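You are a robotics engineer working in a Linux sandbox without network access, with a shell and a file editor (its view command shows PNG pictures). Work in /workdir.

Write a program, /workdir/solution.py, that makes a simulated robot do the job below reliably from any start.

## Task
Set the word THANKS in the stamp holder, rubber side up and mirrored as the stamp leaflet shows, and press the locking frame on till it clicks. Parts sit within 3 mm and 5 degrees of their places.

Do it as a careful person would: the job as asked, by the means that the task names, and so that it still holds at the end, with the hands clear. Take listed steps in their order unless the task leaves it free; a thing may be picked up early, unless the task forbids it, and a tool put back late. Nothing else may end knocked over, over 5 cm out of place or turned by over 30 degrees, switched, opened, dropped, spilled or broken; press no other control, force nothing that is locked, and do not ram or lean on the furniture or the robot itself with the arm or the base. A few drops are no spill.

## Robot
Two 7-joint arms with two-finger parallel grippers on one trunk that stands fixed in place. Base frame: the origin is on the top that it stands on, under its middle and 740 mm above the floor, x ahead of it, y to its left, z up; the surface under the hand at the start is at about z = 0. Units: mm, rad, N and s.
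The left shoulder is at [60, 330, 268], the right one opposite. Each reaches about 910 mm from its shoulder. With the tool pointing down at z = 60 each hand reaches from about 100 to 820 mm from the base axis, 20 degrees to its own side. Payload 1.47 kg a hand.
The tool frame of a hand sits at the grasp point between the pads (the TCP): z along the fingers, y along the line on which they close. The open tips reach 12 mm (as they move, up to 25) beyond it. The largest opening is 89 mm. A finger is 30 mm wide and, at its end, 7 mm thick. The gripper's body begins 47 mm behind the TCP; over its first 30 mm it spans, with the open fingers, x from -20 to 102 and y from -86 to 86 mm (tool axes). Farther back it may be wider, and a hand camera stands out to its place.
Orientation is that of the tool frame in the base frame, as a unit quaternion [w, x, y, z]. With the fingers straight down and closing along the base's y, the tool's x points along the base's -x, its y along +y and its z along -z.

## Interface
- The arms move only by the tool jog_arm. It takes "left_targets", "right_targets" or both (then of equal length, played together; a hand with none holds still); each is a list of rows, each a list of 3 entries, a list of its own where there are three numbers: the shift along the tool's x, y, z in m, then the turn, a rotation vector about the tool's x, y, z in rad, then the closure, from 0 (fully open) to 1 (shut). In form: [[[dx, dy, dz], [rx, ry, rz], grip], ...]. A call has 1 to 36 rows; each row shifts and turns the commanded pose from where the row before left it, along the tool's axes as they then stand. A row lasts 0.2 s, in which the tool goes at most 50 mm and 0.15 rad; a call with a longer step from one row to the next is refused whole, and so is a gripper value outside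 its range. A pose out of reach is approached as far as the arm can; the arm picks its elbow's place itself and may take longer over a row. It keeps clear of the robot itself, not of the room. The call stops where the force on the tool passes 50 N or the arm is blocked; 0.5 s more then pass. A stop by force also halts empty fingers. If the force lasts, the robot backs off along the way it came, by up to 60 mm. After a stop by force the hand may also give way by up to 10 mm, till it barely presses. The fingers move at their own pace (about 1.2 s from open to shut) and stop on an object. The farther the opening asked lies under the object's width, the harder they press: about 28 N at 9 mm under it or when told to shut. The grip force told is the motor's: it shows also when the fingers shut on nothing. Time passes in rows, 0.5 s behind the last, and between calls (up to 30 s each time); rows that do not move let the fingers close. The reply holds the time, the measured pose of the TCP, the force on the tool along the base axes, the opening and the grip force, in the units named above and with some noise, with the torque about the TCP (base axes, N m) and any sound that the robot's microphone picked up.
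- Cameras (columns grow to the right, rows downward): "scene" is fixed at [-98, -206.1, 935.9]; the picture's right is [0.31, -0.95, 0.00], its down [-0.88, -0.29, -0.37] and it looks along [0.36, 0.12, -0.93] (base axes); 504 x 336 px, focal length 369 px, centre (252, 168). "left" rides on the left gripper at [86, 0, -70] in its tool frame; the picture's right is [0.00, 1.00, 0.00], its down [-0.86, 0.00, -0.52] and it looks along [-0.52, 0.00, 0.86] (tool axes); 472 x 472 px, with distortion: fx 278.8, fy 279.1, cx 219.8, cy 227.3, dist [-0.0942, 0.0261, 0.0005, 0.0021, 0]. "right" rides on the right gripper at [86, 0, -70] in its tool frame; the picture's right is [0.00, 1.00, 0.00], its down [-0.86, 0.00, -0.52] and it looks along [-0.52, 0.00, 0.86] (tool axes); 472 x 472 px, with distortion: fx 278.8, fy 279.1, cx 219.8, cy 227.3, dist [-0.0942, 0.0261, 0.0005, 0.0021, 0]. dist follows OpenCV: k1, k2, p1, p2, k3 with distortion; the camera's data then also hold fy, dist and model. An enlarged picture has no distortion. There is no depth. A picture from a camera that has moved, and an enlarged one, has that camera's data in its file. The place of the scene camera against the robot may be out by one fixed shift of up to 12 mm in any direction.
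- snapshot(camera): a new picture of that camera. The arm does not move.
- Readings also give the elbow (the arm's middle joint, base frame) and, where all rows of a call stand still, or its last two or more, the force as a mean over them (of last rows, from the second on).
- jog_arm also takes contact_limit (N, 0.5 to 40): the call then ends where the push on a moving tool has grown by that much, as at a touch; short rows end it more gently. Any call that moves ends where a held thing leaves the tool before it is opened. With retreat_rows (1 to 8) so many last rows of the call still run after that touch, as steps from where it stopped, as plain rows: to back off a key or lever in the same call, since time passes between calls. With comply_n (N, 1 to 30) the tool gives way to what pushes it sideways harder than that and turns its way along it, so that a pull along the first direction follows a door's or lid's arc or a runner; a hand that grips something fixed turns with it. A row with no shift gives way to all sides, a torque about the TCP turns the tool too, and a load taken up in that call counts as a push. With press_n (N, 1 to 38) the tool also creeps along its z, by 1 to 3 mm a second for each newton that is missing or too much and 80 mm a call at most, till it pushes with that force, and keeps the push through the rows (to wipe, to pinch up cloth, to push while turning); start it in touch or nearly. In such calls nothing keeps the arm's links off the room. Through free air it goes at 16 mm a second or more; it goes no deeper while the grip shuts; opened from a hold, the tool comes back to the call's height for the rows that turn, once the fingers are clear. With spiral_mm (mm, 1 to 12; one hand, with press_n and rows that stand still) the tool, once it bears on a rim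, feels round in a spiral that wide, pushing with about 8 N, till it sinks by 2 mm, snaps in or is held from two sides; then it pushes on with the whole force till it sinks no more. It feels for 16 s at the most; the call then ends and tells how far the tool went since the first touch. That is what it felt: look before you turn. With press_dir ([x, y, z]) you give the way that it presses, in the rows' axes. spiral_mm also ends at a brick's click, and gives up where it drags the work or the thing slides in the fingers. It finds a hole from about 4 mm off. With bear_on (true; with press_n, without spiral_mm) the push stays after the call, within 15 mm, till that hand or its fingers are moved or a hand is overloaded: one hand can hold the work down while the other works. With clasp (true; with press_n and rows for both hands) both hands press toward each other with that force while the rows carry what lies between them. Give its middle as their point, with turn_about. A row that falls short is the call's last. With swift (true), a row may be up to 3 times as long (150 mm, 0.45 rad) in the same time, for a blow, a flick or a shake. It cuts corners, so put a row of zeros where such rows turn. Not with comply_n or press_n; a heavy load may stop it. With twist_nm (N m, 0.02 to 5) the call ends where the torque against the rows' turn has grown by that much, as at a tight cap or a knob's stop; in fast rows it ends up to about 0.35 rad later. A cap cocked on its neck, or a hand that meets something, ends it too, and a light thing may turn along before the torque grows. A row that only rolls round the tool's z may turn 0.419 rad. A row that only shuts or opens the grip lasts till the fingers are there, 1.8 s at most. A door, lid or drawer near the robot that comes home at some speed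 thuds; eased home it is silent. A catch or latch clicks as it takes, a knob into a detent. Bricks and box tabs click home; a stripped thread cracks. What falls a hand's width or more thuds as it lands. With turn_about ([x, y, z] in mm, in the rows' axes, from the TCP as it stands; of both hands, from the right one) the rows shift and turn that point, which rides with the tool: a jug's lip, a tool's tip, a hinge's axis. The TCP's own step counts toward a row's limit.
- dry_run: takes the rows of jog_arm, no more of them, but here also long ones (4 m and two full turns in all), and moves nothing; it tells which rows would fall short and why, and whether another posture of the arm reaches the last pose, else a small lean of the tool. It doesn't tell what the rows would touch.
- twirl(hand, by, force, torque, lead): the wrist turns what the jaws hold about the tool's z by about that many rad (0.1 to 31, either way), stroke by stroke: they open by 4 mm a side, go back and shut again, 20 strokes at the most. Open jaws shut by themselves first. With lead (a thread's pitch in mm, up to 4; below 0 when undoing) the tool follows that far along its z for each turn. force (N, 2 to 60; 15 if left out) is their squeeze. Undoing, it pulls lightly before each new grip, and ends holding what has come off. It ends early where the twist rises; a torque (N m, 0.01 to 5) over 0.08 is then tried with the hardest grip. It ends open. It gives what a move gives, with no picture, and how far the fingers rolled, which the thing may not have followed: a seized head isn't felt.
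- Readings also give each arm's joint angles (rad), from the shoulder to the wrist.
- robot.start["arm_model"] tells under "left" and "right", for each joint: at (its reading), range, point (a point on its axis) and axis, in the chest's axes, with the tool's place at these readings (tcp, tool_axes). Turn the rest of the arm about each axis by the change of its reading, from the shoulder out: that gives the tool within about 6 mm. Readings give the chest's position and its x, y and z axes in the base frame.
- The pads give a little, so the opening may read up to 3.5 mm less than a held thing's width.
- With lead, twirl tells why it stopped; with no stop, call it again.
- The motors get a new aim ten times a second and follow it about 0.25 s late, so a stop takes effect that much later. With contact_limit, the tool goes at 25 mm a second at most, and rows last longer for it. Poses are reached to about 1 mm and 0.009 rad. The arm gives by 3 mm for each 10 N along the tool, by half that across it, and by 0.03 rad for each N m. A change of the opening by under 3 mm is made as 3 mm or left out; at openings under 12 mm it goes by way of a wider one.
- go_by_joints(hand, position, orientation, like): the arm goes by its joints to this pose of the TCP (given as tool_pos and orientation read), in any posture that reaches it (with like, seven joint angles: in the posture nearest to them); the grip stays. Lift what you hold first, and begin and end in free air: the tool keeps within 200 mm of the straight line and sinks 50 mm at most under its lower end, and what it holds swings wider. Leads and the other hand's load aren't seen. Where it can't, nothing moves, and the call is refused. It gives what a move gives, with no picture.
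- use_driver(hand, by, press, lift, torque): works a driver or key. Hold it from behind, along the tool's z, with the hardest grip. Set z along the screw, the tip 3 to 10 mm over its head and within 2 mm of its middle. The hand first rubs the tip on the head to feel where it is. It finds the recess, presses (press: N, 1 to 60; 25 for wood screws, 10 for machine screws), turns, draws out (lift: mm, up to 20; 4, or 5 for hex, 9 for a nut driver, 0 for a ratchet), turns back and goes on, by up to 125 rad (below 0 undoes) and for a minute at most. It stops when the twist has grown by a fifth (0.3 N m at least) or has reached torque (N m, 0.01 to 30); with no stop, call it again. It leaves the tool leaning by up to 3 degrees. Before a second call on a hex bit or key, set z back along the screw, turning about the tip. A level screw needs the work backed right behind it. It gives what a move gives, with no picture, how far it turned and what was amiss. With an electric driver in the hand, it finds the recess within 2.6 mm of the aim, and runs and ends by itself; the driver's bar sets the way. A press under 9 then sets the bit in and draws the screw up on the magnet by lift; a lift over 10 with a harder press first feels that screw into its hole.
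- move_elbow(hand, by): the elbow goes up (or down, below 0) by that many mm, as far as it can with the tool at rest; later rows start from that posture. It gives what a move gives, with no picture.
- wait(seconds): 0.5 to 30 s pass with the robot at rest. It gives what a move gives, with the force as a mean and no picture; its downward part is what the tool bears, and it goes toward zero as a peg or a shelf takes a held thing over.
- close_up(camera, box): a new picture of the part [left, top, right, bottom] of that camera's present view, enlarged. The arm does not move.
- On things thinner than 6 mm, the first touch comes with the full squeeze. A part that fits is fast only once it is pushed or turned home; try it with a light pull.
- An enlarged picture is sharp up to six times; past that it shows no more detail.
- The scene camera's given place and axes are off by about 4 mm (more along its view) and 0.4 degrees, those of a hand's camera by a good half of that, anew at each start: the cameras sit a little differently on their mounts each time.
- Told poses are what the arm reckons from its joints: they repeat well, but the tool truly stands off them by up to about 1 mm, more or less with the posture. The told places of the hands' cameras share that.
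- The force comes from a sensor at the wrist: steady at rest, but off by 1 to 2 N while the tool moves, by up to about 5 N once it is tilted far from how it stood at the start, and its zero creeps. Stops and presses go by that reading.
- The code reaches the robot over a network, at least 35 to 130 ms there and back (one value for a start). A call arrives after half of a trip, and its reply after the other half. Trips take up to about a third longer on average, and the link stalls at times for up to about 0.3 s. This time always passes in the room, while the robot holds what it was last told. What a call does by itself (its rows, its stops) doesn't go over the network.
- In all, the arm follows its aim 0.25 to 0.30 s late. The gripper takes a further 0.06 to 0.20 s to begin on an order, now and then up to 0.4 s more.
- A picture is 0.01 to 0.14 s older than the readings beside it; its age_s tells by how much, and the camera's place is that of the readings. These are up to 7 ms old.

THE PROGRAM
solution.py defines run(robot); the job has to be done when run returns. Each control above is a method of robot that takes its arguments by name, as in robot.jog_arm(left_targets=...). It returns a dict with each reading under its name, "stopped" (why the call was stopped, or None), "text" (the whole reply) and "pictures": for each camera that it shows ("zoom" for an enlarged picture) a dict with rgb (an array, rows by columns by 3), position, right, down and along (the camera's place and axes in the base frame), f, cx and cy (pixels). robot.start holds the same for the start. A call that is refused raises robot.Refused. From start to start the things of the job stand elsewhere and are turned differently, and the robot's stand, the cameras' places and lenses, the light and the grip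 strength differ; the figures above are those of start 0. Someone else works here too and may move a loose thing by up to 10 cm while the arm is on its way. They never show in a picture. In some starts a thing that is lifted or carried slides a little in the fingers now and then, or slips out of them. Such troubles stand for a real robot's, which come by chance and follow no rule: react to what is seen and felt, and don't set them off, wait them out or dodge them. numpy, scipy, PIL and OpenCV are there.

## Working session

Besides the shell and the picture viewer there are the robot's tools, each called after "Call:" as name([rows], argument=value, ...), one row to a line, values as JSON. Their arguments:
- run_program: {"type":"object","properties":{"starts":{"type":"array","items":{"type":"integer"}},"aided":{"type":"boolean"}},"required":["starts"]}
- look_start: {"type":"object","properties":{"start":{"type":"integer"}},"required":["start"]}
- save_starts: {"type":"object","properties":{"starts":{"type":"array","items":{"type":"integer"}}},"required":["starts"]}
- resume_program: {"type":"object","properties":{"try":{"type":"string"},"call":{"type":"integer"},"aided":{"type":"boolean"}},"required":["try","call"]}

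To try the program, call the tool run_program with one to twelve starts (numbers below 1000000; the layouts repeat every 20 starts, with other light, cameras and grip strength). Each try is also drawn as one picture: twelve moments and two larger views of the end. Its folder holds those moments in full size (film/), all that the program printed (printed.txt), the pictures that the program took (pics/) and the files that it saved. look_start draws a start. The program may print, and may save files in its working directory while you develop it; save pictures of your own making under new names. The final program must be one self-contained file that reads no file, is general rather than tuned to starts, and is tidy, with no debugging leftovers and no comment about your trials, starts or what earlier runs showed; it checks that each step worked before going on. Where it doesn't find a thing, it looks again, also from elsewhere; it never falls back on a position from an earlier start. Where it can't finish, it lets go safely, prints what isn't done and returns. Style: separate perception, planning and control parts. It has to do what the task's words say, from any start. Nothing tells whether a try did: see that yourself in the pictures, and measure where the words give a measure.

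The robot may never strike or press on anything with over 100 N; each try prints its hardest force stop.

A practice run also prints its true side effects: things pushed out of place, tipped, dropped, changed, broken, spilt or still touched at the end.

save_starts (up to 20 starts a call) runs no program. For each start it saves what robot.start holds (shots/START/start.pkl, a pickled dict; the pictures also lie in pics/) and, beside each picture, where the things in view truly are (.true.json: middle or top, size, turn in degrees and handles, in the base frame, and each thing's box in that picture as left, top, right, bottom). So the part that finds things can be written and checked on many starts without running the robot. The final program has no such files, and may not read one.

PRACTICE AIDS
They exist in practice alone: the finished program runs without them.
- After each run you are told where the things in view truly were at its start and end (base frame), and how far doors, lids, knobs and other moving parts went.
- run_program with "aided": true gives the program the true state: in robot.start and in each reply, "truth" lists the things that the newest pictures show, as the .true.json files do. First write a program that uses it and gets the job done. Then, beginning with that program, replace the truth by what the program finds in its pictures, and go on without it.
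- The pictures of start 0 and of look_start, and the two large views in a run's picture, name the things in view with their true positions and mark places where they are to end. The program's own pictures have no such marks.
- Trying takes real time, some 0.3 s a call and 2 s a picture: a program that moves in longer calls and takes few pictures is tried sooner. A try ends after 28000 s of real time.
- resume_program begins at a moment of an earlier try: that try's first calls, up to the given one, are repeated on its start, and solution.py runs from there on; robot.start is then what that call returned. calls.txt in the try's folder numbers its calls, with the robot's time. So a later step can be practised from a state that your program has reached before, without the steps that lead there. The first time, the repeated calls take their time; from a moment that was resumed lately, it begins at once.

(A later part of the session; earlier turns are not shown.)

```bash
cd /workdir/dev; sed -n 400,773p src/p7_job.py
```

```text
        else:
            raise Mishap('no free place is in reach')
        note('set down', hand.purpose, place[:3, 3])  # DEV
        if hand.purpose != 'drop':
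            self.check_hold(hand)
        self.lower_and_let_go(hand, hand.tool_for(place))
        if name is FRAME:
            self.scene.frame = place
        else:
            self.scene.loose[name] = settled(place)
            self.planner.laid_at.append(place)

    # ---- Fitting parts together

    def look_at_holder(self, hand):
        """Measure the held part and the holder in the same pictures."""
        views = self.check_hold(hand)
        if hand.holding is not FRAME:
            views.append(hand.camera.look(apply(self.scene.holder, (0, 0, HOLDER_HEIGHT)), 100))
        if not self.refit_holder(views, self.scene.holder, hand.shape.solids(hand.part, 0.7)):
            raise Mishap('the holder is no longer where it was')

    def line_up(self, hand, goal, corners, tolerance):
        """Bring the held part to a pose, correcting till its corners lie within a tolerance that slowly widens."""
        arm = hand.arm
        for tries in range(14):
            miss = apply(inverse(goal) @ hand.part, corners) - corners
            lateral = np.abs(miss[:, :2]).max()
            if lateral < tolerance * (1 + 0.1 * tries) and np.abs(miss[:, 2]).max() < 0.9:
                break
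            target = blend(arm.tool, hand.tool_for(goal), 0.65 if lateral < 1 else 1.0)
            start = lifted_to(shifted(arm.tool, Z * 1.5), target[2, 3])
            if stopped := arm.follow([start, *line(start, lifted_to(target, start[2, 3])), target]):
                raise Mishap(f'the part was stopped while it was lined up: {stopped}')
            arm.rest()
        note('lined up', tries, miss.mean(0), lateral)  # DEV

    def sink_in(self, hand, seat_now, depth, corners, tolerance):
        """Lower the held part into a seat that it has to enter a depth above; False if it keeps landing on the rim."""
        arm = hand.arm

        def over_rim(height):
            return shifted(seat_now(), Z * (depth + height))

        def height():
            return apply(inverse(seat_now()), hand.part[:3, 3])[2]

        if arm.move(hand.tool_for(over_rim(4)), 5, contact_limit=4):
            arm.rise(6)
        for dither in self.DITHER:
            self.look_at_holder(hand)
            self.line_up(hand, over_rim(2) @ pose(at=(*dither, 0)), corners, tolerance)
            arm.move(shifted(arm.tool, -Z * (height() + 2)), 2, contact_limit=3.5)
            note('PLUNGE', dither, apply(inverse(seat_now()), hand.part[:3, 3]))  # DEV
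            if 3 < height() < depth - 3:
                arm.move(shifted(arm.tool, -Z * (height() + 2)), 2, contact_limit=8)
                note('PUSH', apply(inverse(seat_now()), hand.part[:3, 3]))  # DEV
            if height() < 5:
                return True
            arm.rise(depth + 4 - height())
        return False

    # ---- The steps

    def fetch(self, letter):
        """Pick a letter's peg up; where it or its pocket is hemmed in, pick a neighbour up to move that aside."""
        scene, loose = self.scene, self.scene.loose
        if letter not in loose:
            raise Mishap(f'the {letter} was not found')
        if later := [other for other in WORD[WORD.index(letter):] if other in scene.seated]:
            letter = later[-1]
            scene.seated.remove(letter)
            loose[letter] = scene.holder @ seat(letter)
        if self.take_peg(letter, due=not later):
            return
        dump('nograsp', vars(self.scene), letter, dict(self.planner.ruled_out))  # DEV
        self.planner.widen_choice()
        for other in self.planner.neighbours(letter):
            if other not in self.moved_aside:
                self.moved_aside.add(other)
                if other is FRAME:
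                    return self.fetch_frame(due=False)
                if self.take_peg(other, due=False):
                    return
        raise Mishap(f'no grasp was found for the {letter}')

    def take_peg(self, letter, due):
        """Pick a peg up after a close look; False if there is no grasp for it."""
        scene = self.scene
        for _ in range(4):
            peg = scene.loose[letter]
            purpose, grasp = self.hover_for(self.planner.peg_grasps(letter, due), peg)
            if grasp is None:
                return False
            view = self.hands[grasp.hand].camera.look(middle_of(peg), 40)
            dump('peg', pack(view), letter, middle_of(peg), vars(scene))  # DEV
            fit = find_peg(view, letter, middle_of(peg), scene, peg)
            if fit is None:
                raise Mishap(f'the {letter} is no longer where it was')
            seen = fit.pose
            if letter in SAME_UPSIDE_DOWN or not stands(seen):
                seen = min((seen, seen @ HALF_TURN), key=lambda at: gap(at, peg)[1])
            scene.loose[letter] = seen
            note('hover', letter, purpose, grasp.hand, 'tip', apply(grasp.tool, (0, 0, 25)), 'tool z', (seen @ grasp.tool)[:3, 2], seen[:3, 3], gap(seen, peg), round(fit.support, 2)); snap(view, [(PEG, seen)])  # DEV
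            if is_near(seen, peg, 6, 12) and np.isfinite(self.planner.hand_cost(
                    grasp.hand, seen @ grasp.tool, grasp.opening, self.planner.relief([letter]))):
                self.take(letter, grasp, seen, purpose)
                return True
        raise Mishap(f'the {letter} could not be pinned down')

    def insert_peg(self, hand):
        """Lower the held peg into its pocket, let go of it and see that it sits."""
        letter, scene = hand.holding, self.scene

        def seat_now():
            return self.planner.seated_pose(letter, inverse(hand.part_in_tool))

        if not self.go(hand, hand.tool_for(shifted(seat_now(), Z * 44)), then=[hand.tool_for(seat_now())]):
            hand.purpose = 'stand'
            return
        self.look_at_holder(hand)
        room = self.planner.room_in_row(letter, inverse(hand.part_in_tool))
        note('room', room, self.planner.foot_seen(inverse(hand.part_in_tool)))  # DEV
        if room < 0.8:
            hand.purpose = 'stand'
            return
        hand.arm.travel(hand.tool_for(shifted(seat_now(), Z * 40)))
        if not self.sink_in(hand, seat_now, POCKET_DEPTH, PEG_CORNERS[:8:2], 0.17):
            hand.purpose = 'stand'
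            return
        self.let_go(hand)
        scene.seated.add(letter)
        self.moved_aside.clear()
        self.check_seats([letter])

    def check_seats(self, letters):
        """See from where the hand is that pegs sit in their pockets."""
        scene, camera = self.scene, self.worker.camera
        views = [camera.look(apply(scene.holder, (0, 0, HOLDER_HEIGHT)), 100)]
        views += [camera.look(middle_of(scene.holder @ seat(letter)), 35) for letter in letters]
        if not self.refit_holder(views, scene.holder):
            self.word_checked = False
        astray = {letter for letter, view in zip(letters, views[1:]) if not is_seated(view, letter, scene)}
        if astray:
            dump('seat', pack(views[0]), pack(views[1]), vars(scene), letters[0])  # DEV
            scene.seated -= astray
            raise Mishap(f'not properly in the holder: {", ".join(sorted(astray))}')

    def check_word(self):
        """Look along the whole row before the frame goes on."""
        hand, scene = self.worker, self.scene
        self.bring_in(hand)
        hand.arm.set_opening(WIDEST)
        top = apply(scene.holder, (0, 0, HOLDER_HEIGHT))
        if not self.go(hand, hand.camera.tool_facing(top, scene.holder[:3, :3] @ tool_axes(np.pi), 200)):
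            raise Mishap('there is no way to look at the word')
        hand.arm.rest()
        self.check_seats(WORD)
        self.word_checked = True

    def fetch_frame(self, due):
        """Pick the frame up after a close look; where the fingers have no room for that, slide it clear."""
        scene = self.scene
        if scene.frame is None:
            raise Mishap('the frame was not found')
        if lies_flat(scene.frame) and scene.frame[2, 2] < 0:
            self.bring_in(self.hands[HELPER])
        for _ in range(3):
            frame = scene.frame
            purpose, grasp = self.hover_for(self.planner.frame_grasps(frame, due), frame)
            if grasp is None:
                self.planner.widen_choice()
                raise Mishap('no grasp was found for the frame')
            note('hover frame', purpose, grasp.hand, grasp.tool[:3, 3], grasp.opening)  # DEV
            if not self.refit_frame([self.hands[grasp.hand].camera.look(frame[:3, 3], 110)], frame, 0.7):
                raise Mishap('the frame is no longer where it was')
            if is_near(scene.frame, frame, 5, 5):
                if purpose in ('drag', 'nudge'):
                    return self.slide_frame(grasp, self.planner.drag if purpose == 'drag' else self.planner.nudge)
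                return self.take(FRAME, grasp, scene.frame, purpose)
        raise Mishap('the frame could not be pinned down')

    def slide_frame(self, hook, way):
        """Put the shut fingertips against the frame and move it aside along a way."""
        arm, frame = self.hands[hook.hand].arm, self.scene.frame
        tool = frame @ hook.tool
        arm.travel(tool @ pose(at=-Z * 28))
        arm.move(tool, 4, contact_limit=4)
        note('HOOK', gap(arm.tool, tool), hook.tool[:3, 3])  # DEV
        if gap(arm.tool, tool)[0] < 4:
            arm.follow(way(frame, tool), contact_limit=8)
        else:
            self.planner.rule_out(hook.hand, tool, 8, 9)
        arm.move(arm.tool @ pose(at=-Z * 30))
        self.word_checked = False
        self.take_stock()

    def hand_over(self, giver):
        """Turn the frame face up by passing it to the other hand."""
        taker = next(hand for hand in self.hands.values() if hand is not giver)
        back, width = pose(at=-Z * 70), 2 * FRAME_HALF[1]
        giver.purpose = 'lay'
        taker.arm.set_opening(width + 24)
        giving, taking = self.planner.meeting(giver.side, giver.part_in_tool)
        if not (self.go(giver, giving @ back, then=[giving]) and self.go(taker, taking @ back, then=[taking])):
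            raise Mishap('the hands found no way to meet')
        giver.arm.travel(giving)
        self.check_hold(giver)
        taking = giver.arm.tool @ inverse(giving) @ self.planner.meeting(giver.side, giver.part_in_tool)[1]
        if not taker.arm.move(taking, 5, contact_limit=5):
            taker.arm.set_opening(0)
        passed = abs(taker.arm.opening - width) < 4
        leaver = giver if passed else taker
        note('PASSED', passed, taker.arm.opening)  # DEV
        if passed:
            taker.grip(FRAME, giver.part, 'lay')
            taker.taken_from, giver.holding = giver.taken_from, None
        leaver.arm.set_opening(width + 24)
        leaver.arm.travel(leaver.arm.tool @ back @ back)
        taker.arm.travel(taker.arm.tool @ pose(at=-Z * 40))

    def lay_frame_on(self, hand):
        """Lower the held frame around the pegs and let go of it."""
        scene, depth = self.scene, PEG_BODY_TOP - POCKET_DEPTH + 1.5

        def seat_now():
            at = scene.holder @ FRAME_SEAT
            return at if hand.part_in_tool[0, 0] < 0 else at @ HALF_TURN

        hand.purpose = 'lay'
        if not self.go(hand, hand.tool_for(shifted(seat_now(), Z * (depth + 20))), then=[hand.tool_for(seat_now())]):
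            return
        self.check_hold(hand)
        hand.arm.travel(hand.tool_for(shifted(seat_now(), Z * (depth + 18))))
        if self.sink_in(hand, seat_now, depth, FRAME_CORNERS, 0.3):
            scene.frame = hand.part
            self.let_go(hand)

    def press_frame(self):
        """Press on both long sides of the frame with the fingertips till it clicks."""
        scene, hand = self.scene, self.worker
        arm, clicks = hand.arm, self.link.clicks

        def pressing():
            height = FRAME_HEIGHT + finger_reach(PRESS_OPENING)
            return scene.holder @ FRAME_SEAT @ pose(tool_axes(np.pi), (0, 0, height))

        def look():
            arm.rest()
            views = [hand.camera.look(apply(scene.holder, (x, 0, HOLDER_HEIGHT)), 55) for x in (-45, 45)]
            dump('frameon', [pack(view) for view in views], vars(scene))  # DEV
            if not (self.refit_holder(views, scene.holder)
                    and self.refit_frame(views, scene.holder @ FRAME_SEAT, 0.65) and scene.frame_height() < 6):
                raise Mishap('the frame does not lie around the pegs')
            note('frame height', scene.frame_height())  # DEV

        arm.set_opening(WIDEST)
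        above = shifted(pressing(), Z * 70)
        if is_near(arm.tool, above, 70, 30):
            arm.travel(above)
        elif not self.go(hand, above, then=[pressing()]):
            raise Mishap('the frame is out of reach')
        look()
        arm.set_opening(PRESS_OPENING)
        arm.travel(shifted(pressing(), Z * 28))
        arm.move(shifted(pressing(), -Z * 3), 3, contact_limit=4)
        note('TOUCH frame', apply(inverse(pressing()), arm.tool[:3, 3]))  # DEV
        if gap(arm.tool, pressing())[0] > 7:
            raise Mishap('the fingers did not come down on the frame')
        for force in (24, 28, 33, 38):
            arm.jog(arm.rows([arm.tool] * 8), press_n=force)
            note('PRESS', force, apply(inverse(pressing()), arm.tool[:3, 3]), self.link.clicks)  # DEV
            if self.link.clicks > clicks:
                break
        arm.rise(70)
        arm.set_opening(WIDEST)
        self.locked = self.link.clicks > clicks
        look()
        if not self.locked:
            raise Mishap('the frame did not click')

    # ---- The whole

    def advance(self):
        """Take the next step toward the finished stamp."""
        scene = self.scene
        hand = next((hand for hand in self.hands.values() if hand.holding is not None), None)
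        letter = next((letter for letter in WORD if letter not in scene.seated), None)
        if hand and hand.purpose == 'flip':
            self.hand_over(hand)
        elif hand and hand.purpose != 'insert':
            self.set_down(hand)
        elif hand:
            (self.lay_frame_on if hand.holding is FRAME else self.insert_peg)(hand)
        elif scene.frame_hides_holder():
            self.word_checked = False
            self.fetch_frame(due=False)
        elif letter:
            self.fetch(letter)
        elif not self.word_checked:
            self.check_word()
        elif scene.frame_height() > 6:
            self.fetch_frame(due=True)
        else:
            self.press_frame()

    def lift_hands(self):
        for hand in self.hands.values():
            hand.feel()
            if hand.arm.tool[2, 3] < CARRY_HEIGHTS[0]:
                hand.arm.rise(CARRY_HEIGHTS[0] - hand.arm.tool[2, 3])

    def take_stock(self):
        """Get clear of the things, and see where they are now."""
        self.lift_hands()
        for hand in self.hands.values():
            if hand.holding is FRAME:
                self.set_down(hand)
        self.survey()

    def work(self):
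        """Go on step by step, and take stock after each mishap, till the frame is locked or nothing helps."""
        self.back_off()
        steps = collections.Counter()
        while (not self.locked and self.mishaps < self.MISHAPS_IN_A_ROW
               and steps[len(self.scene.seated)] < self.STEPS_PER_PART):
            try:
                if self.mishaps or not steps:
                    self.take_stock()
                steps[len(self.scene.seated)] += 1
                self.advance()
                self.mishaps = 0
            except Exception as mishap:  # a fit or a plan that breaks down counts as a mishap, too
                note('MISHAP', repr(mishap))  # DEV
                if not isinstance(mishap, Mishap): import traceback; traceback.print_exc()  # DEV
                print(f'Looking again: {mishap}')
                self.mishaps += 1

    def empty_hands(self):
        """Put down what is still held: on a free place, or else on whatever lies under it."""
        self.lift_hands()
        for hand in self.hands.values():
            if hand.holding is not None:
                hand.purpose = 'drop'
                try:
                    self.set_down(hand)
                except Mishap:
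                    hand.arm.move(shifted(hand.arm.tool, -Z * hand.arm.tool[2, 3]), 5, contact_limit=4)
                    self.let_go(hand)

    def withdraw(self):
        """Take the hands away from the stamp."""
        self.lift_hands()
        for hand in self.hands.values():
            self.park(hand)

    def report(self):
        if unset := [letter for letter in WORD if letter not in self.scene.seated]:
            print(f'Not done: these letters are not set: {", ".join(unset)}.')
        if self.locked:
            print('The word is set and the frame has clicked on.')
        else:
            print('Not done: the frame has not clicked on.')


def run(robot):
    job = Job(robot)
    for stage in (job.work, job.empty_hands, job.withdraw):
        try:
            stage()
        except Exception as error:  # whatever went wrong, the hands still have to let go and get clear
            import traceback; traceback.print_exc()  # DEV
            print(f'Stopped: {error}')
    job.report()
```

```bash
cd /workdir/dev; cat src/p3_find.py
```

```text
def tones(rgb):
    """Lightness and two colour differences, in which a colour cast is a mere offset."""
    red, green, blue = np.moveaxis(np.log(np.asarray(rgb, np.float32) + 6), -1, 0)
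    return np.stack([0.15 * (red + green + blue), red - green, (red + green - 2 * blue) * 0.577], -1)


class Pattern:
    """What something flat looks like from above, drawn in its own frame."""

    def __init__(self, half, step, colour):
        self.step = step
        self.half = np.round(np.divide(half, step)).astype(int)
        self.fine = np.full((*(8 * (2 * self.half[::-1] + 1)), 3), colour, np.uint8)

    def spot(self, point):
        return tuple(np.round(8 * (np.divide(point, self.step) + self.half + 0.5) - 0.5).astype(int).tolist())

    def patch(self, half, colour, middle=(0, 0)):
        cv2.rectangle(self.fine, self.spot(np.subtract(middle, half)), self.spot(np.add(middle, half)), colour, -1)
        return self

    def strokes(self, lines, width, colour):
        for line in lines:
            spots = np.array([self.spot(point) for point in line])
            cv2.polylines(self.fine, [spots], False, colour, round(8 * width / self.step))
        return self

    def search(self, view, centre, radius, yaws, look=tones, allowed=None):
        """The best match for each yaw on the level of the centre, as (score, pose), the best first."""
        drawn = look(cv2.GaussianBlur(cv2.resize(self.fine, None, fx=1 / 8, fy=1 / 8, interpolation=cv2.INTER_AREA),
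                                      (0, 0), 0.6))
        image = look(cv2.GaussianBlur(view.rgb, (0, 0), max(0.5, 0.5 * self.step * view.scale(centre))))
        margin = int(radius / self.step)
        reach, ticks = self.half + margin, np.arange(-margin, margin + 1) * self.step
        places, results = np.stack(np.meshgrid(ticks, ticks, [0.0]), -1)[:, :, 0], []
        for yaw in yaws:
            frame = level_pose(*centre, yaw)
            scores = cv2.matchTemplate(view.flattened(image, frame, reach, self.step), drawn, cv2.TM_CCOEFF_NORMED)
            if allowed:
                scores *= allowed(apply(frame, places))
            _, score, _, (column, row) = cv2.minMaxLoc(np.nan_to_num(scores))
            results.append((score, frame @ pose(at=places[row, column])))
        return sorted(results, key=lambda result: -result[0])


def holder_pattern(seated):
    pattern = Pattern(np.add(HOLDER_HALF, 9), 2, MAT_COLOUR).patch(HOLDER_HALF, WOOD_COLOUR)
    for index, letter in enumerate(WORD):
        pattern.patch(POCKET_HALF, HEAD_COLOUR if letter in seated else POCKET_COLOUR, (pocket_x(index), 0))
    return pattern


def frame_pattern(half_width, half_window):
    pattern = Pattern((FRAME_HALF[0] + 9, half_width + 9), 2, MAT_COLOUR)
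    return pattern.patch((FRAME_HALF[0], half_width), PAPER_COLOUR).patch((FRAME_WINDOW[0], half_window), MAT_COLOUR)


def make_patterns():
    mat_half = (BOARD_HALF[0] - RAIL_WIDTH, BOARD_HALF[1])
    patterns = {
        BOARD: Pattern(np.add(mat_half, 16), 4, TABLE_COLOUR).patch(mat_half, MAT_COLOUR),
        FRAME: frame_pattern(FRAME_HALF[1], FRAME_WINDOW[1]),
        LEAFLET: Pattern((LEAFLET_HALF_WIDTH + 30, 18), 3, TABLE_COLOUR)
        .patch((LEAFLET_HALF_WIDTH, 20), PAPER_COLOUR, (0, 20)),
    }
    for letter, lines in STROKES.items():
        patterns[letter] = (Pattern(PEG_BODY, 0.5, (100,) * 3).patch(PEG_PAD, PAPER_COLOUR)
                            .strokes(lines, STROKE_WIDTH, (55,) * 3))
    return patterns


PATTERNS = make_patterns()
# The frame seen squarely, and at a slant.
FRAME_PATTERNS = [PATTERNS[FRAME], frame_pattern(16, 4)]


def find_board(view, centre):
    """The board's pose, with its y pointing away from the robot."""
    score, at = PATTERNS[BOARD].search(view, (*centre, MAT_TOP), 260, np.arange(-126, -53, 3) * DEG)[0]
    if score < 0.3:
        return None
    return fit_pose([view], BOARD, shifted(at, -Z * MAT_TOP), reaches=(8, 5, 3)).pose


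def white_balance(view, board):
    """The gains that give the mat its own colour."""
    grid = np.stack(np.meshgrid(np.arange(-190, 191, 8), np.arange(-100, 101, 8), [MAT_TOP]), -1).reshape(-1, 3)
    points = apply(board, grid)
    return MAT_COLOUR / np.median(sample(view.smooth, view.project(points[view.shows(points)])[None])[0], axis=0)


def yellowness(rgb):
    return tones(rgb)[..., 1:] @ np.float32([-1, 1])


def find_leaflet(view, board):
    yaws = heading(board[:3, 0]) + np.arange(-20, 21) * DEG
    centre = apply(board, (0, BOARD_HALF[1] + 90, 0))
    score, at = PATTERNS[LEAFLET].search(view, centre, 190, yaws, look=yellowness)[0]
    return at if score > 0.4 else None


def find_bar(view, pattern, height, board):
    """The holder's or the frame's rough pose on the mat, from a view of the whole board; or None."""
    score, at = pattern.search(view, (*board[:2, 3], MAT_TOP + height), 220, np.arange(-180, 0, 4) * DEG)[0]
    note('bar', height, score, at[:3, 3])  # DEV
    return shifted(at, -Z * height) if score > 0.35 else None


def track(views, shape, last, blockers=(), freedom=ON_LEVEL, enough=0.92):
    """The fit of something that lies within some millimetres of a pose."""
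    best = fit_pose(views, shape, last, freedom, (1.5, 0.8, 0.5), blockers=blockers)
    for nudge in sorted(itertools.product(range(-9, 10, 3), (-4, 0, 4), [0]), key=np.linalg.norm):
        if best.support > enough or best.count == 0:
            break
        fit = fit_pose(views, shape, last @ pose(at=nudge), freedom, (4, 2.5, 1.5, 0.8, 0.5), blockers=blockers)
        best = max(best, fit, key=lambda option: option.support)
    return best


def paint_map(view, letter, slack=1.0):
    """How much each pixel looks like the paint of a letter's peg, from 0 to 1."""
    hue, leeway, pale, full = PAINTS[letter]
    _, a, b = np.moveaxis(tones(view.smooth), -1, 0)
    off = np.abs(wrap(np.arctan2(b, a) - hue * DEG)) / (slack * leeway * DEG)
    saturation = np.hypot(a, b) * np.interp(view.smooth[..., 1], (168, 192), (1, 1.8))  # highlights are washed out
    bright = np.clip((view.smooth.max(-1) - 20) / 15, 0, 1)
    return np.clip(3 - 3 * off, 0, 1) * np.clip((saturation - pale) / (full - pale), 0, 1) * bright


def paint_spots(view, letter, level, allowed, count=8):
    """Places on a level where a view shows a peg's paint, as (amount, point), the likeliest first."""
    size = 9 * view.scale(view.on_level(view.size / 2, level))
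    amount = cv2.GaussianBlur(paint_map(view, letter).astype(np.float32), (0, 0), size)
    peaks = np.argwhere((amount >= cv2.dilate(amount, np.ones((int(2 * size) | 1,) * 2))) & (amount > 0.015))
    points = view.on_level(peaks[:, ::-1], level)
    keep = view.shows(points, 0) & allowed(points)
    return sorted(zip(amount[tuple(peaks.T)][keep], points[keep]), key=lambda spot: -spot[0])[:count]


def resting(axes, point, level):
    """A peg turned in a given way that rests on a level, with its middle over a point."""
    at = pose(axes, np.r_[point[:2], 0] - axes @ PEG_MIDDLE)
    return shifted(at, Z * (level - lowest_of(at)))


def lowest_of(peg):
    return apply(peg, PEG_CORNERS)[:, 2].min()


def middle_of(peg):
    return apply(peg, PEG_MIDDLE)


def stands(peg):
    return peg[2, 2] > np.cos(12 * DEG)


UPRIGHT, ON_SIDE, ON_HEAD = np.eye(3), turn(Y * np.pi / 2), turn(X * np.pi)
ON_SHOULDER = turn(X * (np.pi / 2 + np.arctan((PEG_FOOT[1] - PEG_BODY[1]) / (PEG_BODY_TOP - PEG_SHOULDER))))
RESTS = (UPRIGHT, ON_SIDE, ON_SHOULDER, ON_HEAD)
SURE_PEG = 0.68  # the support from which a peg's fit leaves no doubt
LEANING = [turn(Y * tilt * DEG) @ turn(Z * roll * DEG) for tilt in range(15, 166, 15) for roll in (0, 45, 90, 135)]


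def grey(rgb):
    return np.float32(rgb).min(-1)


def shows_letter(view, peg):
    return unit(apply(inverse(peg), view.eye) - Z * PEG_HEIGHT)[2] > 0.35


def turned_round(view, letter, peg):
    """Whether a view shows a peg's letter half a turn from where its pose has it."""
    if letter in SAME_UPSIDE_DOWN or not shows_letter(view, peg):
        return False
    as_posed, turned = (fit_pose([view], LETTERS[letter], at, NEARLY_FIXED, (0.6, 0.4)).support
                        for at in (peg, peg @ HALF_TURN))
    return turned > as_posed + 0.08


def standing_guesses(view, letter, near, levels):
    """Poses of a standing peg whose letter matches the view."""
    yaws = np.arange(0, 180 if letter in SAME_UPSIDE_DOWN else 360, 8) * DEG
    guesses = []
    for level in levels:
        centre = view.on_level(view.project(near + Z * 10), level + PEG_PAD_TOP + 0.7)
        score, at = PATTERNS[letter].search(view, centre, 26, yaws, look=grey)[0]
        if score > 0.45:
            guesses.append(shifted(at, -Z * (PEG_PAD_TOP + 0.7)))
    return guesses


def edge_guesses(view, near, rests, levels):
    """Poses of a peg that rests near a point, by how well its edges match those of the view, the best first."""
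    scale = view.scale(near)
    blurred = cv2.GaussianBlur(view.rgb, (0, 0), 0.5 * scale)
    slope_x, slope_y = (cv2.Sobel(blurred, cv2.CV_32F, *order, scale=scale / 8) for order in ((1, 0), (0, 1)))
    spots = view.project(near) + 1.5 * scale * np.array(list(itertools.product(range(-11, 12), repeat=2)))
    guesses = []
    for level, rest, yaw in itertools.product(levels, rests, np.arange(0, 360, 9) * DEG):
        at = resting(turn(Z * yaw) @ rest, near, level)
        points, directions, _ = (part[::3] for part in PEG.edges_seen(apply(inverse(at), view.eye)))
        pixels = view.project(apply(at, points))
        along = np.float32(unit(view.project(apply(at, points + directions)) - pixels))
        placed = spots[:, None] + pixels - view.project(middle_of(at))
        across = sample(slope_x, placed) * along[:, 1:] - sample(slope_y, placed) * along[:, :1]
        scores = np.minimum(np.linalg.norm(across, axis=-1), 18).mean(1)
        middle = view.on_level(spots[scores.argmax()], middle_of(at)[2])
        guesses.append((scores.max(), resting(at[:3, :3], middle, level)))
    return [at for _, at in sorted(guesses, key=lambda guess: -guess[0])]


class Blob:
    """The pixels of a peg near a point: those more like its paint than like anything around it."""

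    def __init__(self, view, letter, near):
        self.view, self.near, self.shrink = view, near, max(1, int(view.scale(near) / 1.5))
        size = view.size // self.shrink

        def small(image):
            return cv2.resize(image, tuple(size), interpolation=cv2.INTER_AREA)

        paint, colour = small(paint_map(view, letter)), tones(small(view.smooth))[..., 1:]
        pixels = np.stack(np.meshgrid(*(np.arange(n) for n in size)), -1) * self.shrink
        offset = (pixels - view.project(near)) / view.scale(near)
        away, sector = np.linalg.norm(offset, axis=-1), np.round(np.arctan2(offset[..., 1], offset[..., 0]) * 1.5)
        seed, rim = (paint > 0.5) & (away < 28), (paint < 0.1) & (away > 28) & (away < 42)
        similar = [other for other in WORD if 0 < abs(PAINTS[other][0] - PAINTS[letter][0]) < 30]
        self.lead = paint - sum(small(paint_map(view, other)) for other in similar)
        self.mask = np.zeros_like(seed)
        if seed.sum() >= 20 and rim.any():
            around = [np.median(colour[rim & (sector == k)], axis=0) for k in np.unique(sector[rim])]
            unlike_around = np.linalg.norm(colour[..., None, :] - around, axis=-1).min(-1)
            alike = np.linalg.norm(colour - np.median(colour[seed], axis=0), axis=-1) < 1.3 * unlike_around
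            alike |= small(paint_map(view, letter, slack=2.2)) > 0.8
            labels = cv2.connectedComponents(cv2.morphologyEx(np.uint8(alike), cv2.MORPH_OPEN, np.ones((3, 3))))[1]
            votes = np.bincount(labels[seed], minlength=2)[1:]
            self.mask = (labels == 1 + votes.argmax()) & votes.any()

    def outline(self, at, with_pad):
        """A peg in a pose as the view would show it, with or without its pad, whose grey may pass for paint."""
        image = np.zeros(self.mask.shape, np.uint8)
        foot, body, pad, _ = PEG.boxes
        shows_pad = apply(inverse(at), self.view.eye)[2] > PEG_PAD_TOP
        for box, value in [(foot, 1), (body, 1)] + [(pad, int(with_pad))] * int(shows_pad):
            corners = (self.view.project(apply(at, box.corners())) + 0.5) / self.shrink - 0.5
            cv2.fillConvexPoly(image, cv2.convexHull(np.round(16 * corners).astype(np.int32)), value, shift=4)
        return image > 0

    def overlap(self, at, pads=(False, True)):
        outlines = [self.outline(at, with_pad) for with_pad in pads]
        return max((outline & self.mask).sum() / max((outline | self.mask).sum(), 1) for outline in outlines)

    def bears_paint(self, at):
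        """Whether the view shows the peg's own paint where it is in this pose, rather than none or a similar one."""
        inside = self.outline(at, False)
        return self.lead[inside].sum() > 0.08 * inside.sum()

    def centre_of(self, mask):
        moments = cv2.moments(np.uint8(mask))
        return (np.array([moments['m10'], moments['m01']]) / max(moments['m00'], 1) + 0.5) * self.shrink - 0.5

    def guesses(self, rests, levels):
        """The poses that best match the blob, two for each way to rest and each level, the best first."""
        guesses, centre = [], self.centre_of(self.mask)
        for level, rest in itertools.product(levels if self.mask.any() else (), rests):
            middle = self.view.on_level(centre, middle_of(resting(rest, self.near, level))[2])
            options = []
            for yaw, with_pad in itertools.product(np.arange(0, 360, 10) * DEG, (False, True)):
                at = resting(turn(Z * yaw) @ rest, middle, level)
                if shows_letter(self.view, at) or not with_pad:
                    at = shifted(at, middle - self.view.on_level(self.centre_of(self.outline(at, with_pad)), middle[2]))
                    options.append((self.overlap(at, [with_pad]), yaw, at))
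            options.sort(key=lambda option: -option[0])
            best = options[0]
            guesses += [best, next(option for option in options if abs(wrap(option[1] - best[1])) > 60 * DEG)]
        return [at for score, _, at in sorted(guesses, key=lambda guess: -guess[0]) if score > 0.5]


def find_peg(view, letter, near, scene, last=None):
    """The fit of a letter's peg near a point, whether it stands, lies or leans on something; or None.

    Its support is cut down where the paint does not bear the edges out.
    """
    levels, blockers, blob = scene.levels_near(near), scene.blockers([letter]), Blob(view, letter, near)
    options = []

    def consider(guesses, freedom, reaches, handicap=0.0):
        for at in guesses:
            shape = LETTERED[letter] if shows_letter(view, at) else PEG
            fit = fit_pose([view], shape, at, freedom, reaches, blockers=blockers)
            if turned_round(view, letter, fit.pose):
                fit = fit_pose([view], shape, fit.pose @ HALF_TURN, freedom, reaches, blockers=blockers)
            aloft = scene.peg_gap(fit.pose)
            if fit.support > (0.4 if aloft > -18 else 0.75) and fit.count > 40 and blob.bears_paint(fit.pose):
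                options.append((fit.support + blob.overlap(fit.pose) - 0.02 * min(abs(aloft), 15) - handicap, fit))

    def by_edges(rests, heights):
        guesses = edge_guesses(view, near, rests, heights) if blob.lead.max() > 0.9 and blob.mask.any() else []
        return list(filter(blob.bears_paint, guesses[:50]))[:14]

    def best_rating():
        return max((rating for rating, _ in options), default=0.0)

    def best_support():
        return max((fit.support for _, fit in options), default=0.0)

    standing = standing_guesses(view, letter, near, levels)
    consider(standing, ON_LEVEL, (1.5, 0.8, 0.5))
    if last is not None:
        nudged = [shifted(last, (x, y, 0)) for x in (-2, 0, 2) for y in (-2, 0, 2)]
        consider(nudged, ON_LEVEL, (2, 1.2, 0.6))
        if scene.is_propped(last):
            consider(nudged, ANY_WAY, (2, 1.2, 0.8, 0.5))
    if best_support() < 0.7:
        consider(blob.guesses(RESTS, levels), ON_LEVEL, (3, 2, 1.2, 0.6))
    if best_support() < 0.7:
        consider(by_edges(RESTS, levels), ON_LEVEL, (2, 1.2, 0.6))
    if best_rating() < 1.45 and best_support() < 0.82 and len(levels) > 1:
        consider(standing + blob.guesses(LEANING, [np.mean(levels)])[:24], ANY_WAY, (3, 2, 1.2, 0.8, 0.5), 0.15)
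    if best_support() < 0.7:
        consider(by_edges(LEANING, [np.mean(levels)]), ANY_WAY, (2, 1.2, 0.8, 0.5), 0.15)
    note('  peg', letter, [(round(r, 2), round(f.support, 2), int(np.degrees(np.arccos(min(1, f.pose[2, 2]))))) for r, f in sorted(options, key=lambda o: -o[0])[:3]])  # DEV
    rating, fit = max(options, key=lambda option: option[0], default=(0.0, None))
    if rating > 0.95 or fit and fit.support > SURE_PEG and scene.peg_gap(fit.pose) > -6:
        return Fit(fit.pose, min(fit.support, rating - 0.45), fit.count)
    return None


def is_seated(view, letter, scene):
    """Whether a view shows a letter's peg at the bottom of its pocket and the right way round."""
    at, blockers = scene.holder @ seat(letter), scene.blockers([letter, BOARD])
    fit = fit_pose([view], LETTERED[letter], at, (1, 1, 4, 0.05, 0.05, 0.05), (1.5, 1, 0.6, 0.4), blockers=blockers)
    head = pose(at=Z * PEG_HEIGHT)
    note('seated?', letter, apply(inverse(at @ head) @ fit.pose @ head, (0, 0, 0)), round(fit.support, 2))  # DEV
    in_place = is_near(fit.pose @ head, at @ head, 2.2, 4)
    return fit.support > 0.68 and in_place and not turned_round(view, letter, fit.pose)


def lies_flat(frame):
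    return abs(frame[2, 2]) > np.cos(4 * DEG) and apply(frame, FRAME_MIDDLE)[2] < MAT_TOP + FRAME_HEIGHT


def levelled(frame):
    """The frame turned level about the middle of its plate."""
    at = level_pose(*apply(frame, FRAME_MIDDLE), heading(frame[:3, 0])) @ pose(at=-FRAME_MIDDLE)
    return at if frame[2, 2] > 0 else at @ FRAME_OVER


def face_up(frame):
    """A pose with the frame's plate in the same place, and with its z upward."""
    return frame if frame[2, 2] > 0 else frame @ FRAME_OVER


def frame_guesses(view, seen):
    """Poses of a tilted or level frame that would show in a view about where a level one was seen."""
    spots = view.project(apply(seen, [(0, aside, 0) for aside in range(-18, 19, 6)]))
    middles = [middle for height in range(4, 61, 8) for middle in view.on_level(spots, height)]
    tilts = [seen[:3, :3] @ turn(Y * pitch * DEG) @ turn(X * roll * DEG)
             for pitch in range(-10, 11, 5) for roll in range(-90, 90, 10)]
    return np.array([pose(tilt, middle - tilt @ FRAME_MIDDLE) for middle in middles for tilt in tilts])


def find_fallen_frame(views, centre, scene):
    """The fit of the frame, which may lie either way up or lean on something, seen from several sides; or None."""
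    def before_leaflet(points):
        return apply(inverse(scene.leaflet), points)[..., 1] < -15

    def lightness(view, guesses, offsets):
        points = np.array([(x, y, FRAME_MIDDLE[2], 1) for x in range(-60, 61, 12) for y in offsets])
        return sample(grey(view.smooth), view.project((guesses @ points.T).transpose(0, 2, 1)[..., :3])).mean(1)

    def rating(fit):
        return fit.support - 0.03 * min(abs(scene.frame_gap(fit.pose)), 10)

    likely, yaws = [], np.arange(-180, 0, 3) * DEG
    for view, pattern in itertools.product(views, FRAME_PATTERNS):
        _, seen = pattern.search(view, (*centre[:2], MAT_TOP + 18), 200, yaws, grey, before_leaflet)[0]
        guesses = frame_guesses(view, seen)
        contrast = sum(lightness(other, guesses, (-20, -13, 13, 20)) - lightness(other, guesses, (-30, 0, 30))
                       for other in views)
        likely += [(contrast[index], guesses[index]) for index in np.argsort(-contrast)[:4]]
    blockers = scene.blockers([FRAME, BOARD])
    fits = [fit_pose(views, FRAME, guess, ANY_WAY, (6, 4, 2.5, 1.5, 1), blockers=blockers)
            for _, guess in sorted(likely, key=lambda pair: -pair[0])[:14]]
    best = max(fits + [Fit(fit.pose @ FRAME_OVER, fit.support, fit.count) for fit in fits], key=rating)
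    if abs(best.pose[2, 2]) > np.cos(7 * DEG):
        level = fit_pose(views, FRAME, levelled(best.pose), ROUGHLY_LEVEL, blockers=blockers)
        best = level if rating(level) > rating(best) - 0.08 else best
    note('fallen', [(round(f.support, 2), f.count) for f in fits[:6]], apply(best.pose, FRAME_MIDDLE), best.pose[:3, 2], round(rating(best), 2), scene.frame_gap(best.pose))  # DEV
    return best if rating(best) > 0.55 and best.count > 300 else None


def find_held(views, shape, tool, part_in_tool, blockers):
    """The fit of a part between the fingers, which may have slid along them or swung about their line."""
    def slid(along_x, along_z, swing, across=0.0):
        return tool @ pose(turn(Y * swing), (along_x, across, 20 + along_z)) @ pose(at=(0, 0, -20)) @ part_in_tool

    def promise(at):
        matches = match_edges(views[0], shape, at, 0.8, blockers)
        return np.minimum(matches.strength, 2 * EDGE_CLEAR).sum() / (len(matches.points) + 20)

    def fitted(at):
        return fit_pose(views, shape, at, (3, 0.7, 3, 0.01, 0.1, 0.01), (0.9, 0.6, 0.4, 0.3), tool[:3, :3], blockers)

    def rating(fit):
        distance, angle = gap(fit.pose, tool @ part_in_tool)
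        return fit.support * fit.count / (fit.count + 10) - 0.01 * min(distance + 20 * angle, 6)

    nudges = [(0, 0, 0), (0, 0, 0, 0.6), (0, 0, 0, -0.6), (0.6, 0.5, 0), (-0.6, -0.5, 0), (0, 0, 0.04), (0, 0, -0.04)]
    fits = [fitted(slid(*nudge)) for nudge in nudges]
    if max(fit.support for fit in fits) < (0.68 if shape is FRAME else 0.86):
        swings = (0, -0.1, 0.1, -0.25, 0.25, -0.45, 0.45)
        slides = itertools.product(np.arange(-6, 7, 1.5), np.arange(-3, 10, 1.5), swings)
        fits += [fitted(at) for at in sorted((slid(*slide) for slide in slides), key=promise, reverse=True)[:16]]
    for _ in range(2):
        best = max(fits, key=rating).pose
        fits += [fitted(best @ inverse(tool @ part_in_tool) @ slid(*nudge)) for nudge in nudges[1:]]
    return max(fits, key=rating)
```

```bash
cd /workdir/dev; cat src/p4_scene.py src/p9_dev.py; cat x_drop2.py; cat t_fallen.py; cat t_view.py; cat dumps.py
```

```text
class Scene:
    """What is known of the things on the table. A thing without a pose has to be looked for."""

    def __init__(self):
        self.board = self.leaflet = self.holder = self.frame = None
        self.loose = {}
        self.seated = set()

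    def pegs(self):
        seated = {letter: self.holder @ seat(letter) for letter in self.seated if self.holder is not None}
        return {**self.loose, **seated}

    def parts(self, without=()):
        """Shapes and poses of the known things; those left out are named by their letter or their shape."""
        named = [(shape, shape, at) for shape, at in
                 ((BOARD, self.board), (LEAFLET, self.leaflet), (HOLDER, self.holder), (FRAME, self.frame))]
        named += [(letter, PEG, at) for letter, at in self.pegs().items()]
        return [(shape, at) for name, shape, at in named if at is not None and name not in without]

    def solids(self, without=()):
        return [box for shape, at in self.parts(without) for box in shape.solids(at)]

    def blockers(self, without=()):
        """Boxes that hide edges from a camera, but not those of a thing that stands on them."""
        return [box for shape, at in self.parts([*without, LEAFLET])
                for box in shape.solids(at, 1.0 if shape is PEG else -0.5)]

    def levels_under(self, points):
        """The height of what lies under each point."""
        levels = np.zeros(len(points))
        for box in self.solids(without=[*WORD, LEAFLET]):
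            inside = box.distance(np.c_[points[:, :2], np.full(len(points), box.pose[2, 3])]) < 0
            levels[inside] = np.maximum(levels[inside], box.pose[2, 3] + box.half[2])
        for letter in WORD * (self.holder is not None):
            floor = self.holder @ seat(letter)
            half, height = (PEG_BODY, PEG_PAD_TOP) if letter in self.seated else (POCKET_HALF, 0)
            levels[(np.abs(apply(inverse(floor), points)[:, :2]) < half).all(1)] = floor[2, 3] + height
        return levels

    def levels_near(self, point):
        """The heights on which a peg seen at about this point may rest."""
        around = point + 7 * np.array([(x, y, 0) for x in range(-4, 5) for y in range(-4, 5)])
        return sorted(set(np.round(self.levels_under(around))))

    def peg_gap(self, peg):
        """The gap from a peg in a pose to what lies under it; below 0 where they overlap."""
        points = apply(peg, PEG_SKIN)
        return (points[:, 2] - self.levels_under(points)).min() - SKIN_DEPTH

    def is_propped(self, peg):
        """Whether a peg leans on something, rather than standing or lying flat."""
        lean = min(abs(angle_between(peg[:3, 2], Z) - np.arccos(rest[2, 2])) for rest in RESTS)
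        return lean > 0.5 * DEG or abs(self.peg_gap(peg)) > 1

    def frame_gap(self, frame):
        """The least gap from the frame in a pose to the table and what stands on it; below 0 where they overlap."""
        points = apply(frame, FRAME_SKIN)
        gaps = [box.distance(points).min() for box in self.solids([FRAME])]
        return min(points[:, 2].min(), *gaps) - SKIN_DEPTH

    def frame_hides_holder(self):
        """Whether the frame lies on top of the holder or the word, rather than down around the pegs."""
        if self.frame is None or self.holder is None or self.frame_height() <= 6:
            return False
        middle = apply(inverse(self.holder) @ self.frame, FRAME_MIDDLE)
        return bool((np.abs(middle[:2]) < np.add(HOLDER_HALF, 12)).all())

    def frame_height(self):
        """How far the frame lies above its seat on the holder; infinite unless it is down around the pegs."""
        if self.frame is None or self.holder is None:
            return np.inf
        corners = FRAME_CORNERS * np.where(self.frame[:3, 0] @ self.holder[:3, 0] < 0, (-1, -1, 1), 1)
        off = apply(inverse(self.holder @ FRAME_SEAT) @ self.frame, corners) - FRAME_CORNERS
        return off[:, 2].mean() if np.abs(off[:, :2]).max() < 3 and off[:, 2].max() < 12 else np.inf
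_log = None  # DEV
def note(*a):  # DEV
    global _log  # DEV
    if _log is None: _log = open('log.txt', 'w'); np.set_printoptions(precision=2, suppress=True, linewidth=250)  # DEV
    _log.write(' '.join(('%.2f' % x if isinstance(x, float) else str(np.array(x)) if isinstance(x, tuple) else str(x)) for x in a) + '\n'); _log.flush()  # DEV
def extras(r):  # DEV
    return ' / '.join(l for l in r['text'].split('\n') if l and not l.startswith(('left_', 'right_', 'chest', 'clock', 'right joints', 'left joints', 'stopped in row')))[:300]  # DEV
_snaps = 0  # DEV
def snap(view, things, blockers=()):  # DEV
    global _snaps  # DEV
    im = np.clip(view.rgb, 0, 255).astype('u1')[:, :, ::-1].copy()  # DEV
    for shape, at in things:  # DEV
        w = apply(at, shape.edges_seen(apply(inverse(at), view.eye))[0]); w = w[view.shows(w, blockers=blockers)]  # DEV
        for q in view.project(w): cv2.circle(im, (int(q[0] * 16), int(q[1] * 16)), 14, (255, 255, 0), -1, cv2.LINE_AA, 4)  # DEV
    cv2.imwrite('snap%03d.jpg' % _snaps, im); note('  snap', _snaps); _snaps += 1  # DEV
_dumps = 0  # DEV
def dump(name, *things):  # DEV
    global _dumps  # DEV
    import pickle  # DEV
    if _dumps < 200: pickle.dump(things, open('%s%03d.pkl' % (name, _dumps), 'wb'))  # DEV
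    _dumps += 1  # DEV
def pack(view):  # DEV
    return dict(png=cv2.imencode('.png', np.clip(view.rgb + 0.5, 0, 255).astype('u1'))[1], told=view.told, pose=view.pose, f=view.f, centre=view.centre, blockers=[(b.half, b.pose) for b in view.blockers])  # DEV
def unpack(d):  # DEV
    v = View(dict(right=d['told'][:3, 0], down=d['told'][:3, 1], along=d['told'][:3, 2], position=d['told'][:3, 3], f=d['f'], cx=d['centre'][0] + 0.5, cy=d['centre'][1] + 0.5, rgb=cv2.imdecode(d['png'], 1)), blockers=[Box(-h, h, at) for h, at in d['blockers']])  # DEV
    v.pose = d['pose']; return v  # DEV

ARM_MODEL = {'left': {'at': [0.67632, -0.33266, -0.26861, 2.14588, -0.08901, 1.31755, -2.69863], 'range': [[-3.05433, 3.05433], [-2.02458, 2.05949], [-3.05433, 3.05433], [-0.05236, 3.15905], [-3.05433, 3.05433], [-1.65806, 3.10669], [-3.05433, 3.05433]], 'point': [[60.0, 330.0, 0.0], [60.0, 330.0, 0.0], [-14.6, 389.9, 277.0], [31.4, 370.8, 293.5], [351.3, 226.2, 282.6], [351.3, 226.2, 282.6], [419.9, 193.5, 185.7]], 'axis': [[0.0, 0.0, -1.0], [0.6259, 0.7799, 0.0], [0.2547, -0.2044, -0.9452], [0.4079, 0.9089, -0.0867], [-0.8743, 0.4162, 0.2499], [0.4297, 0.903, -0.0006], [-0.0004, 0.0008, 1.0]], 'slides': [False, False, False, False, False, False, False], 'tcp': [420.0, 193.4, 35.9], 'tool_axes': [[-1.0, 0.0011, -0.0004], [0.0011, 1.0, -0.0008], [0.0004, -0.0008, -1.0]]}, 'right': {'at': [1.04859, -0.48642, -0.39968, 2.16334, -0.18326, 1.43309, -2.42304], 'range': [[-3.05433, 3.05433], [-2.02458, 2.05949], [-3.05433, 3.05433], [-0.05236, 3.15905], [-3.05433, 3.05433], [-1.65806, 3.10669], [-3.05433, 3.05433]], 'point': [[60.0, -330.0, 0.0], [60.0, -330.0, 0.0], [-8.3, -448.7, 259.1], [30.7, -421.8, 281.7], [303.7, -202.9, 310.4], [303.7, -202.9, 310.4], [361.0, -152.8, 213.4]], 'axis': [[0.0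, 0.0, 1.0], [-0.8667, 0.4988, 0.0], [-0.2332, -0.4051, 0.8841], [-0.6268, 0.7577, 0.1819], [0.747, 0.6507, -0.1366], [-0.6567, 0.7541, 0.0013], [-0.0003, 0.0015, -1.0]], 'slides': [False, False, False, False, False, False, False], 'tcp': [361.0, -152.6, 63.6], 'tool_axes': [[-1.0, 0.002, 0.0003], [0.002, 1.0, 0.0015], [-0.0003, 0.0015, -1.0]]}}
def resumed_job(robot, cls=None):
    robot.start.setdefault('arm_model', ARM_MODEL)
    robot.start['pictures'] = {side: robot.snapshot(camera=side)['pictures'][side] for side in ('left', 'right')}
    job = (cls or Job)(robot)
    job.scene.seated = set(WORD)
    job.hands[HELPER].parked = True
    return job
def true_frame(job):
    for t in job.link.readings.get('truth', []):
        if 'frame' in t['name']: return t
def drop_frame(job, offset, along=0.0, speed=30.0):
    hand, scene = job.worker, job.scene
    arm = hand.arm
    arm.travel(lifted_to(arm.tool, 105))
    goal = hand.tool_for(scene.holder @ FRAME_SEAT @ pose(at=(along, offset, 0)) @ (np.eye(4) if hand.part_in_tool[0, 0] < 0 else HALF_TURN))
    goal[2, 3] = 105
    way = unit((scene.holder[:3, 3] - arm.tool[:3, 3]) * (1, 1, 0))
    arm.travel(shifted(goal, -way * speed * 2))
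    rows = arm.rows([shifted(goal, way * speed * k) for k in (-1, 0, 1)])
    for row in rows[1:]: row[2] = 0.3
    arm.closure = 0.3
    arm.jog(rows)
    hand.holding = None
class DropJob(Job):
    drops = 5
    def lay_frame_on(self, hand):
        import random, time
        if self.drops == 0: return Job.lay_frame_on(self, hand)
        self.drops -= 1
        rng = random.Random(time.time())
        seat_at = self.scene.holder @ FRAME_SEAT @ (np.eye(4) if hand.part_in_tool[0, 0] < 0 else HALF_TURN)
        if not self.go(hand, hand.tool_for(shifted(seat_at, Z * 50))): return Job.lay_frame_on(self, hand)
        offset, along, speed = rng.uniform(-12, 22), rng.uniform(-10, 10), rng.uniform(0, 10)
        drop_frame(self, offset, along, speed)
        hand.arm.rise(80); hand.arm.rest(); hand.camera.look()
        t = true_frame(self)
        print('DROP', round(offset), round(along), round(speed), t and (t['centre'], t['yaw'], t['tilt']), self.link.readings['clock']); note('DROP', t)
        raise Mishap('dropped')
def run(robot):
    job = resumed_job(robot, DropJob)
    job.STEPS_PER_PART = 80
    job.back_off = lambda: None
    job.work(); job.report()
from dumps import *
import time, sys
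files = sorted(glob.glob('../runs/*/fallen*.pkl'))
sol.note = lambda *a: None
seen=set(); out=[]
for f in files:
    try: views, centre, sc, truth = load(f)
    except Exception as e: continue
    t = [t for t in (truth or []) if 'frame' in t['name']]
    if not t: continue
    t=t[0]
    key=(f.split('/')[2], tuple(t['centre']), tuple(np.round(centre)))
    if key in seen: continue
    seen.add(key)
    if np.linalg.norm(np.subtract(t['centre'],centre)[:2])>150: continue
    out.append(f)
    views=[unpack(v) for v in views]; scene=scene_of(sc)
    t0=time.time(); fit=find_fallen_frame(views, centre, scene)
    if fit:
        mid=apply(fit.pose,Z*8); tilt=np.degrees(np.arccos(fit.pose[2,2]))
        err=np.linalg.norm(mid-t['centre'])
        print(f[8:], len(views), t['centre'], t.get('tilt'), '-> %.1f tilt %.0f sup %.2f'%(err,tilt,fit.support), '%.1fs'%(time.time()-t0), 'BAD' if err>3 else '')
    else: print(f[8:], len(views), t['centre'], t.get('tilt'), 'NONE')
from dumps import *
import pickle, types
np.set_printoptions(precision=2, suppress=True, linewidth=200)
sol.note=lambda *a: None
def job_for(k):
    st=pickle.load(open('/workdir/shots/%d/start.pkl'%k,'rb'))
    return Job(types.SimpleNamespace(start=st))
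job=job_for(0); hand=job.worker
if __name__=='__main__':
    cands=list(Job.VIEWPOINTS)+[((x,y,z),(385,y2,0)) for x in (200,230,260,290) for y,y2 in ((-180,-200),(-230,-260),(-290,-300)) for z in (300,350,400)]
    for position, point in cands:
        goal=hand.camera.tool_for(position, np.subtract(point, position), Y)
        j=hand.model.posture(goal)
        print(position, point, goal[:3,3].round(), j, hand.model.strain(j), j is not None and hand.model.limbs(j).max(0).round(), j is not None and hand.model.limbs(j)[:,1].min().round())
import sys; sys.path.insert(0,'/workdir/dev')
import pickle, glob, cv2, numpy as np
import sol; from sol import *
class U(pickle.Unpickler):
    def find_class(self, m, n):
        return getattr(sol, n) if hasattr(sol, n) and m.startswith(('<', '__main__')) else super().find_class(m, n)
def load(f): return U(open(f,'rb')).load()
def scene_of(d):
    s=Scene(); s.__dict__.update(d); return s
def bgr(v): return np.clip(v.rgb,0,255).astype('u1')[:,:,::-1].copy()
def draw(v, shape, at, im=None, col=(255,255,0)):
    im = bgr(v) if im is None else im
    w = apply(at, shape.edges_seen(apply(inverse(at), v.eye))[0])
    for q in v.project(w): cv2.circle(im, (int(q[0]*16), int(q[1]*16)), 14, col, -1, cv2.LINE_AA, 4)
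    return im
```

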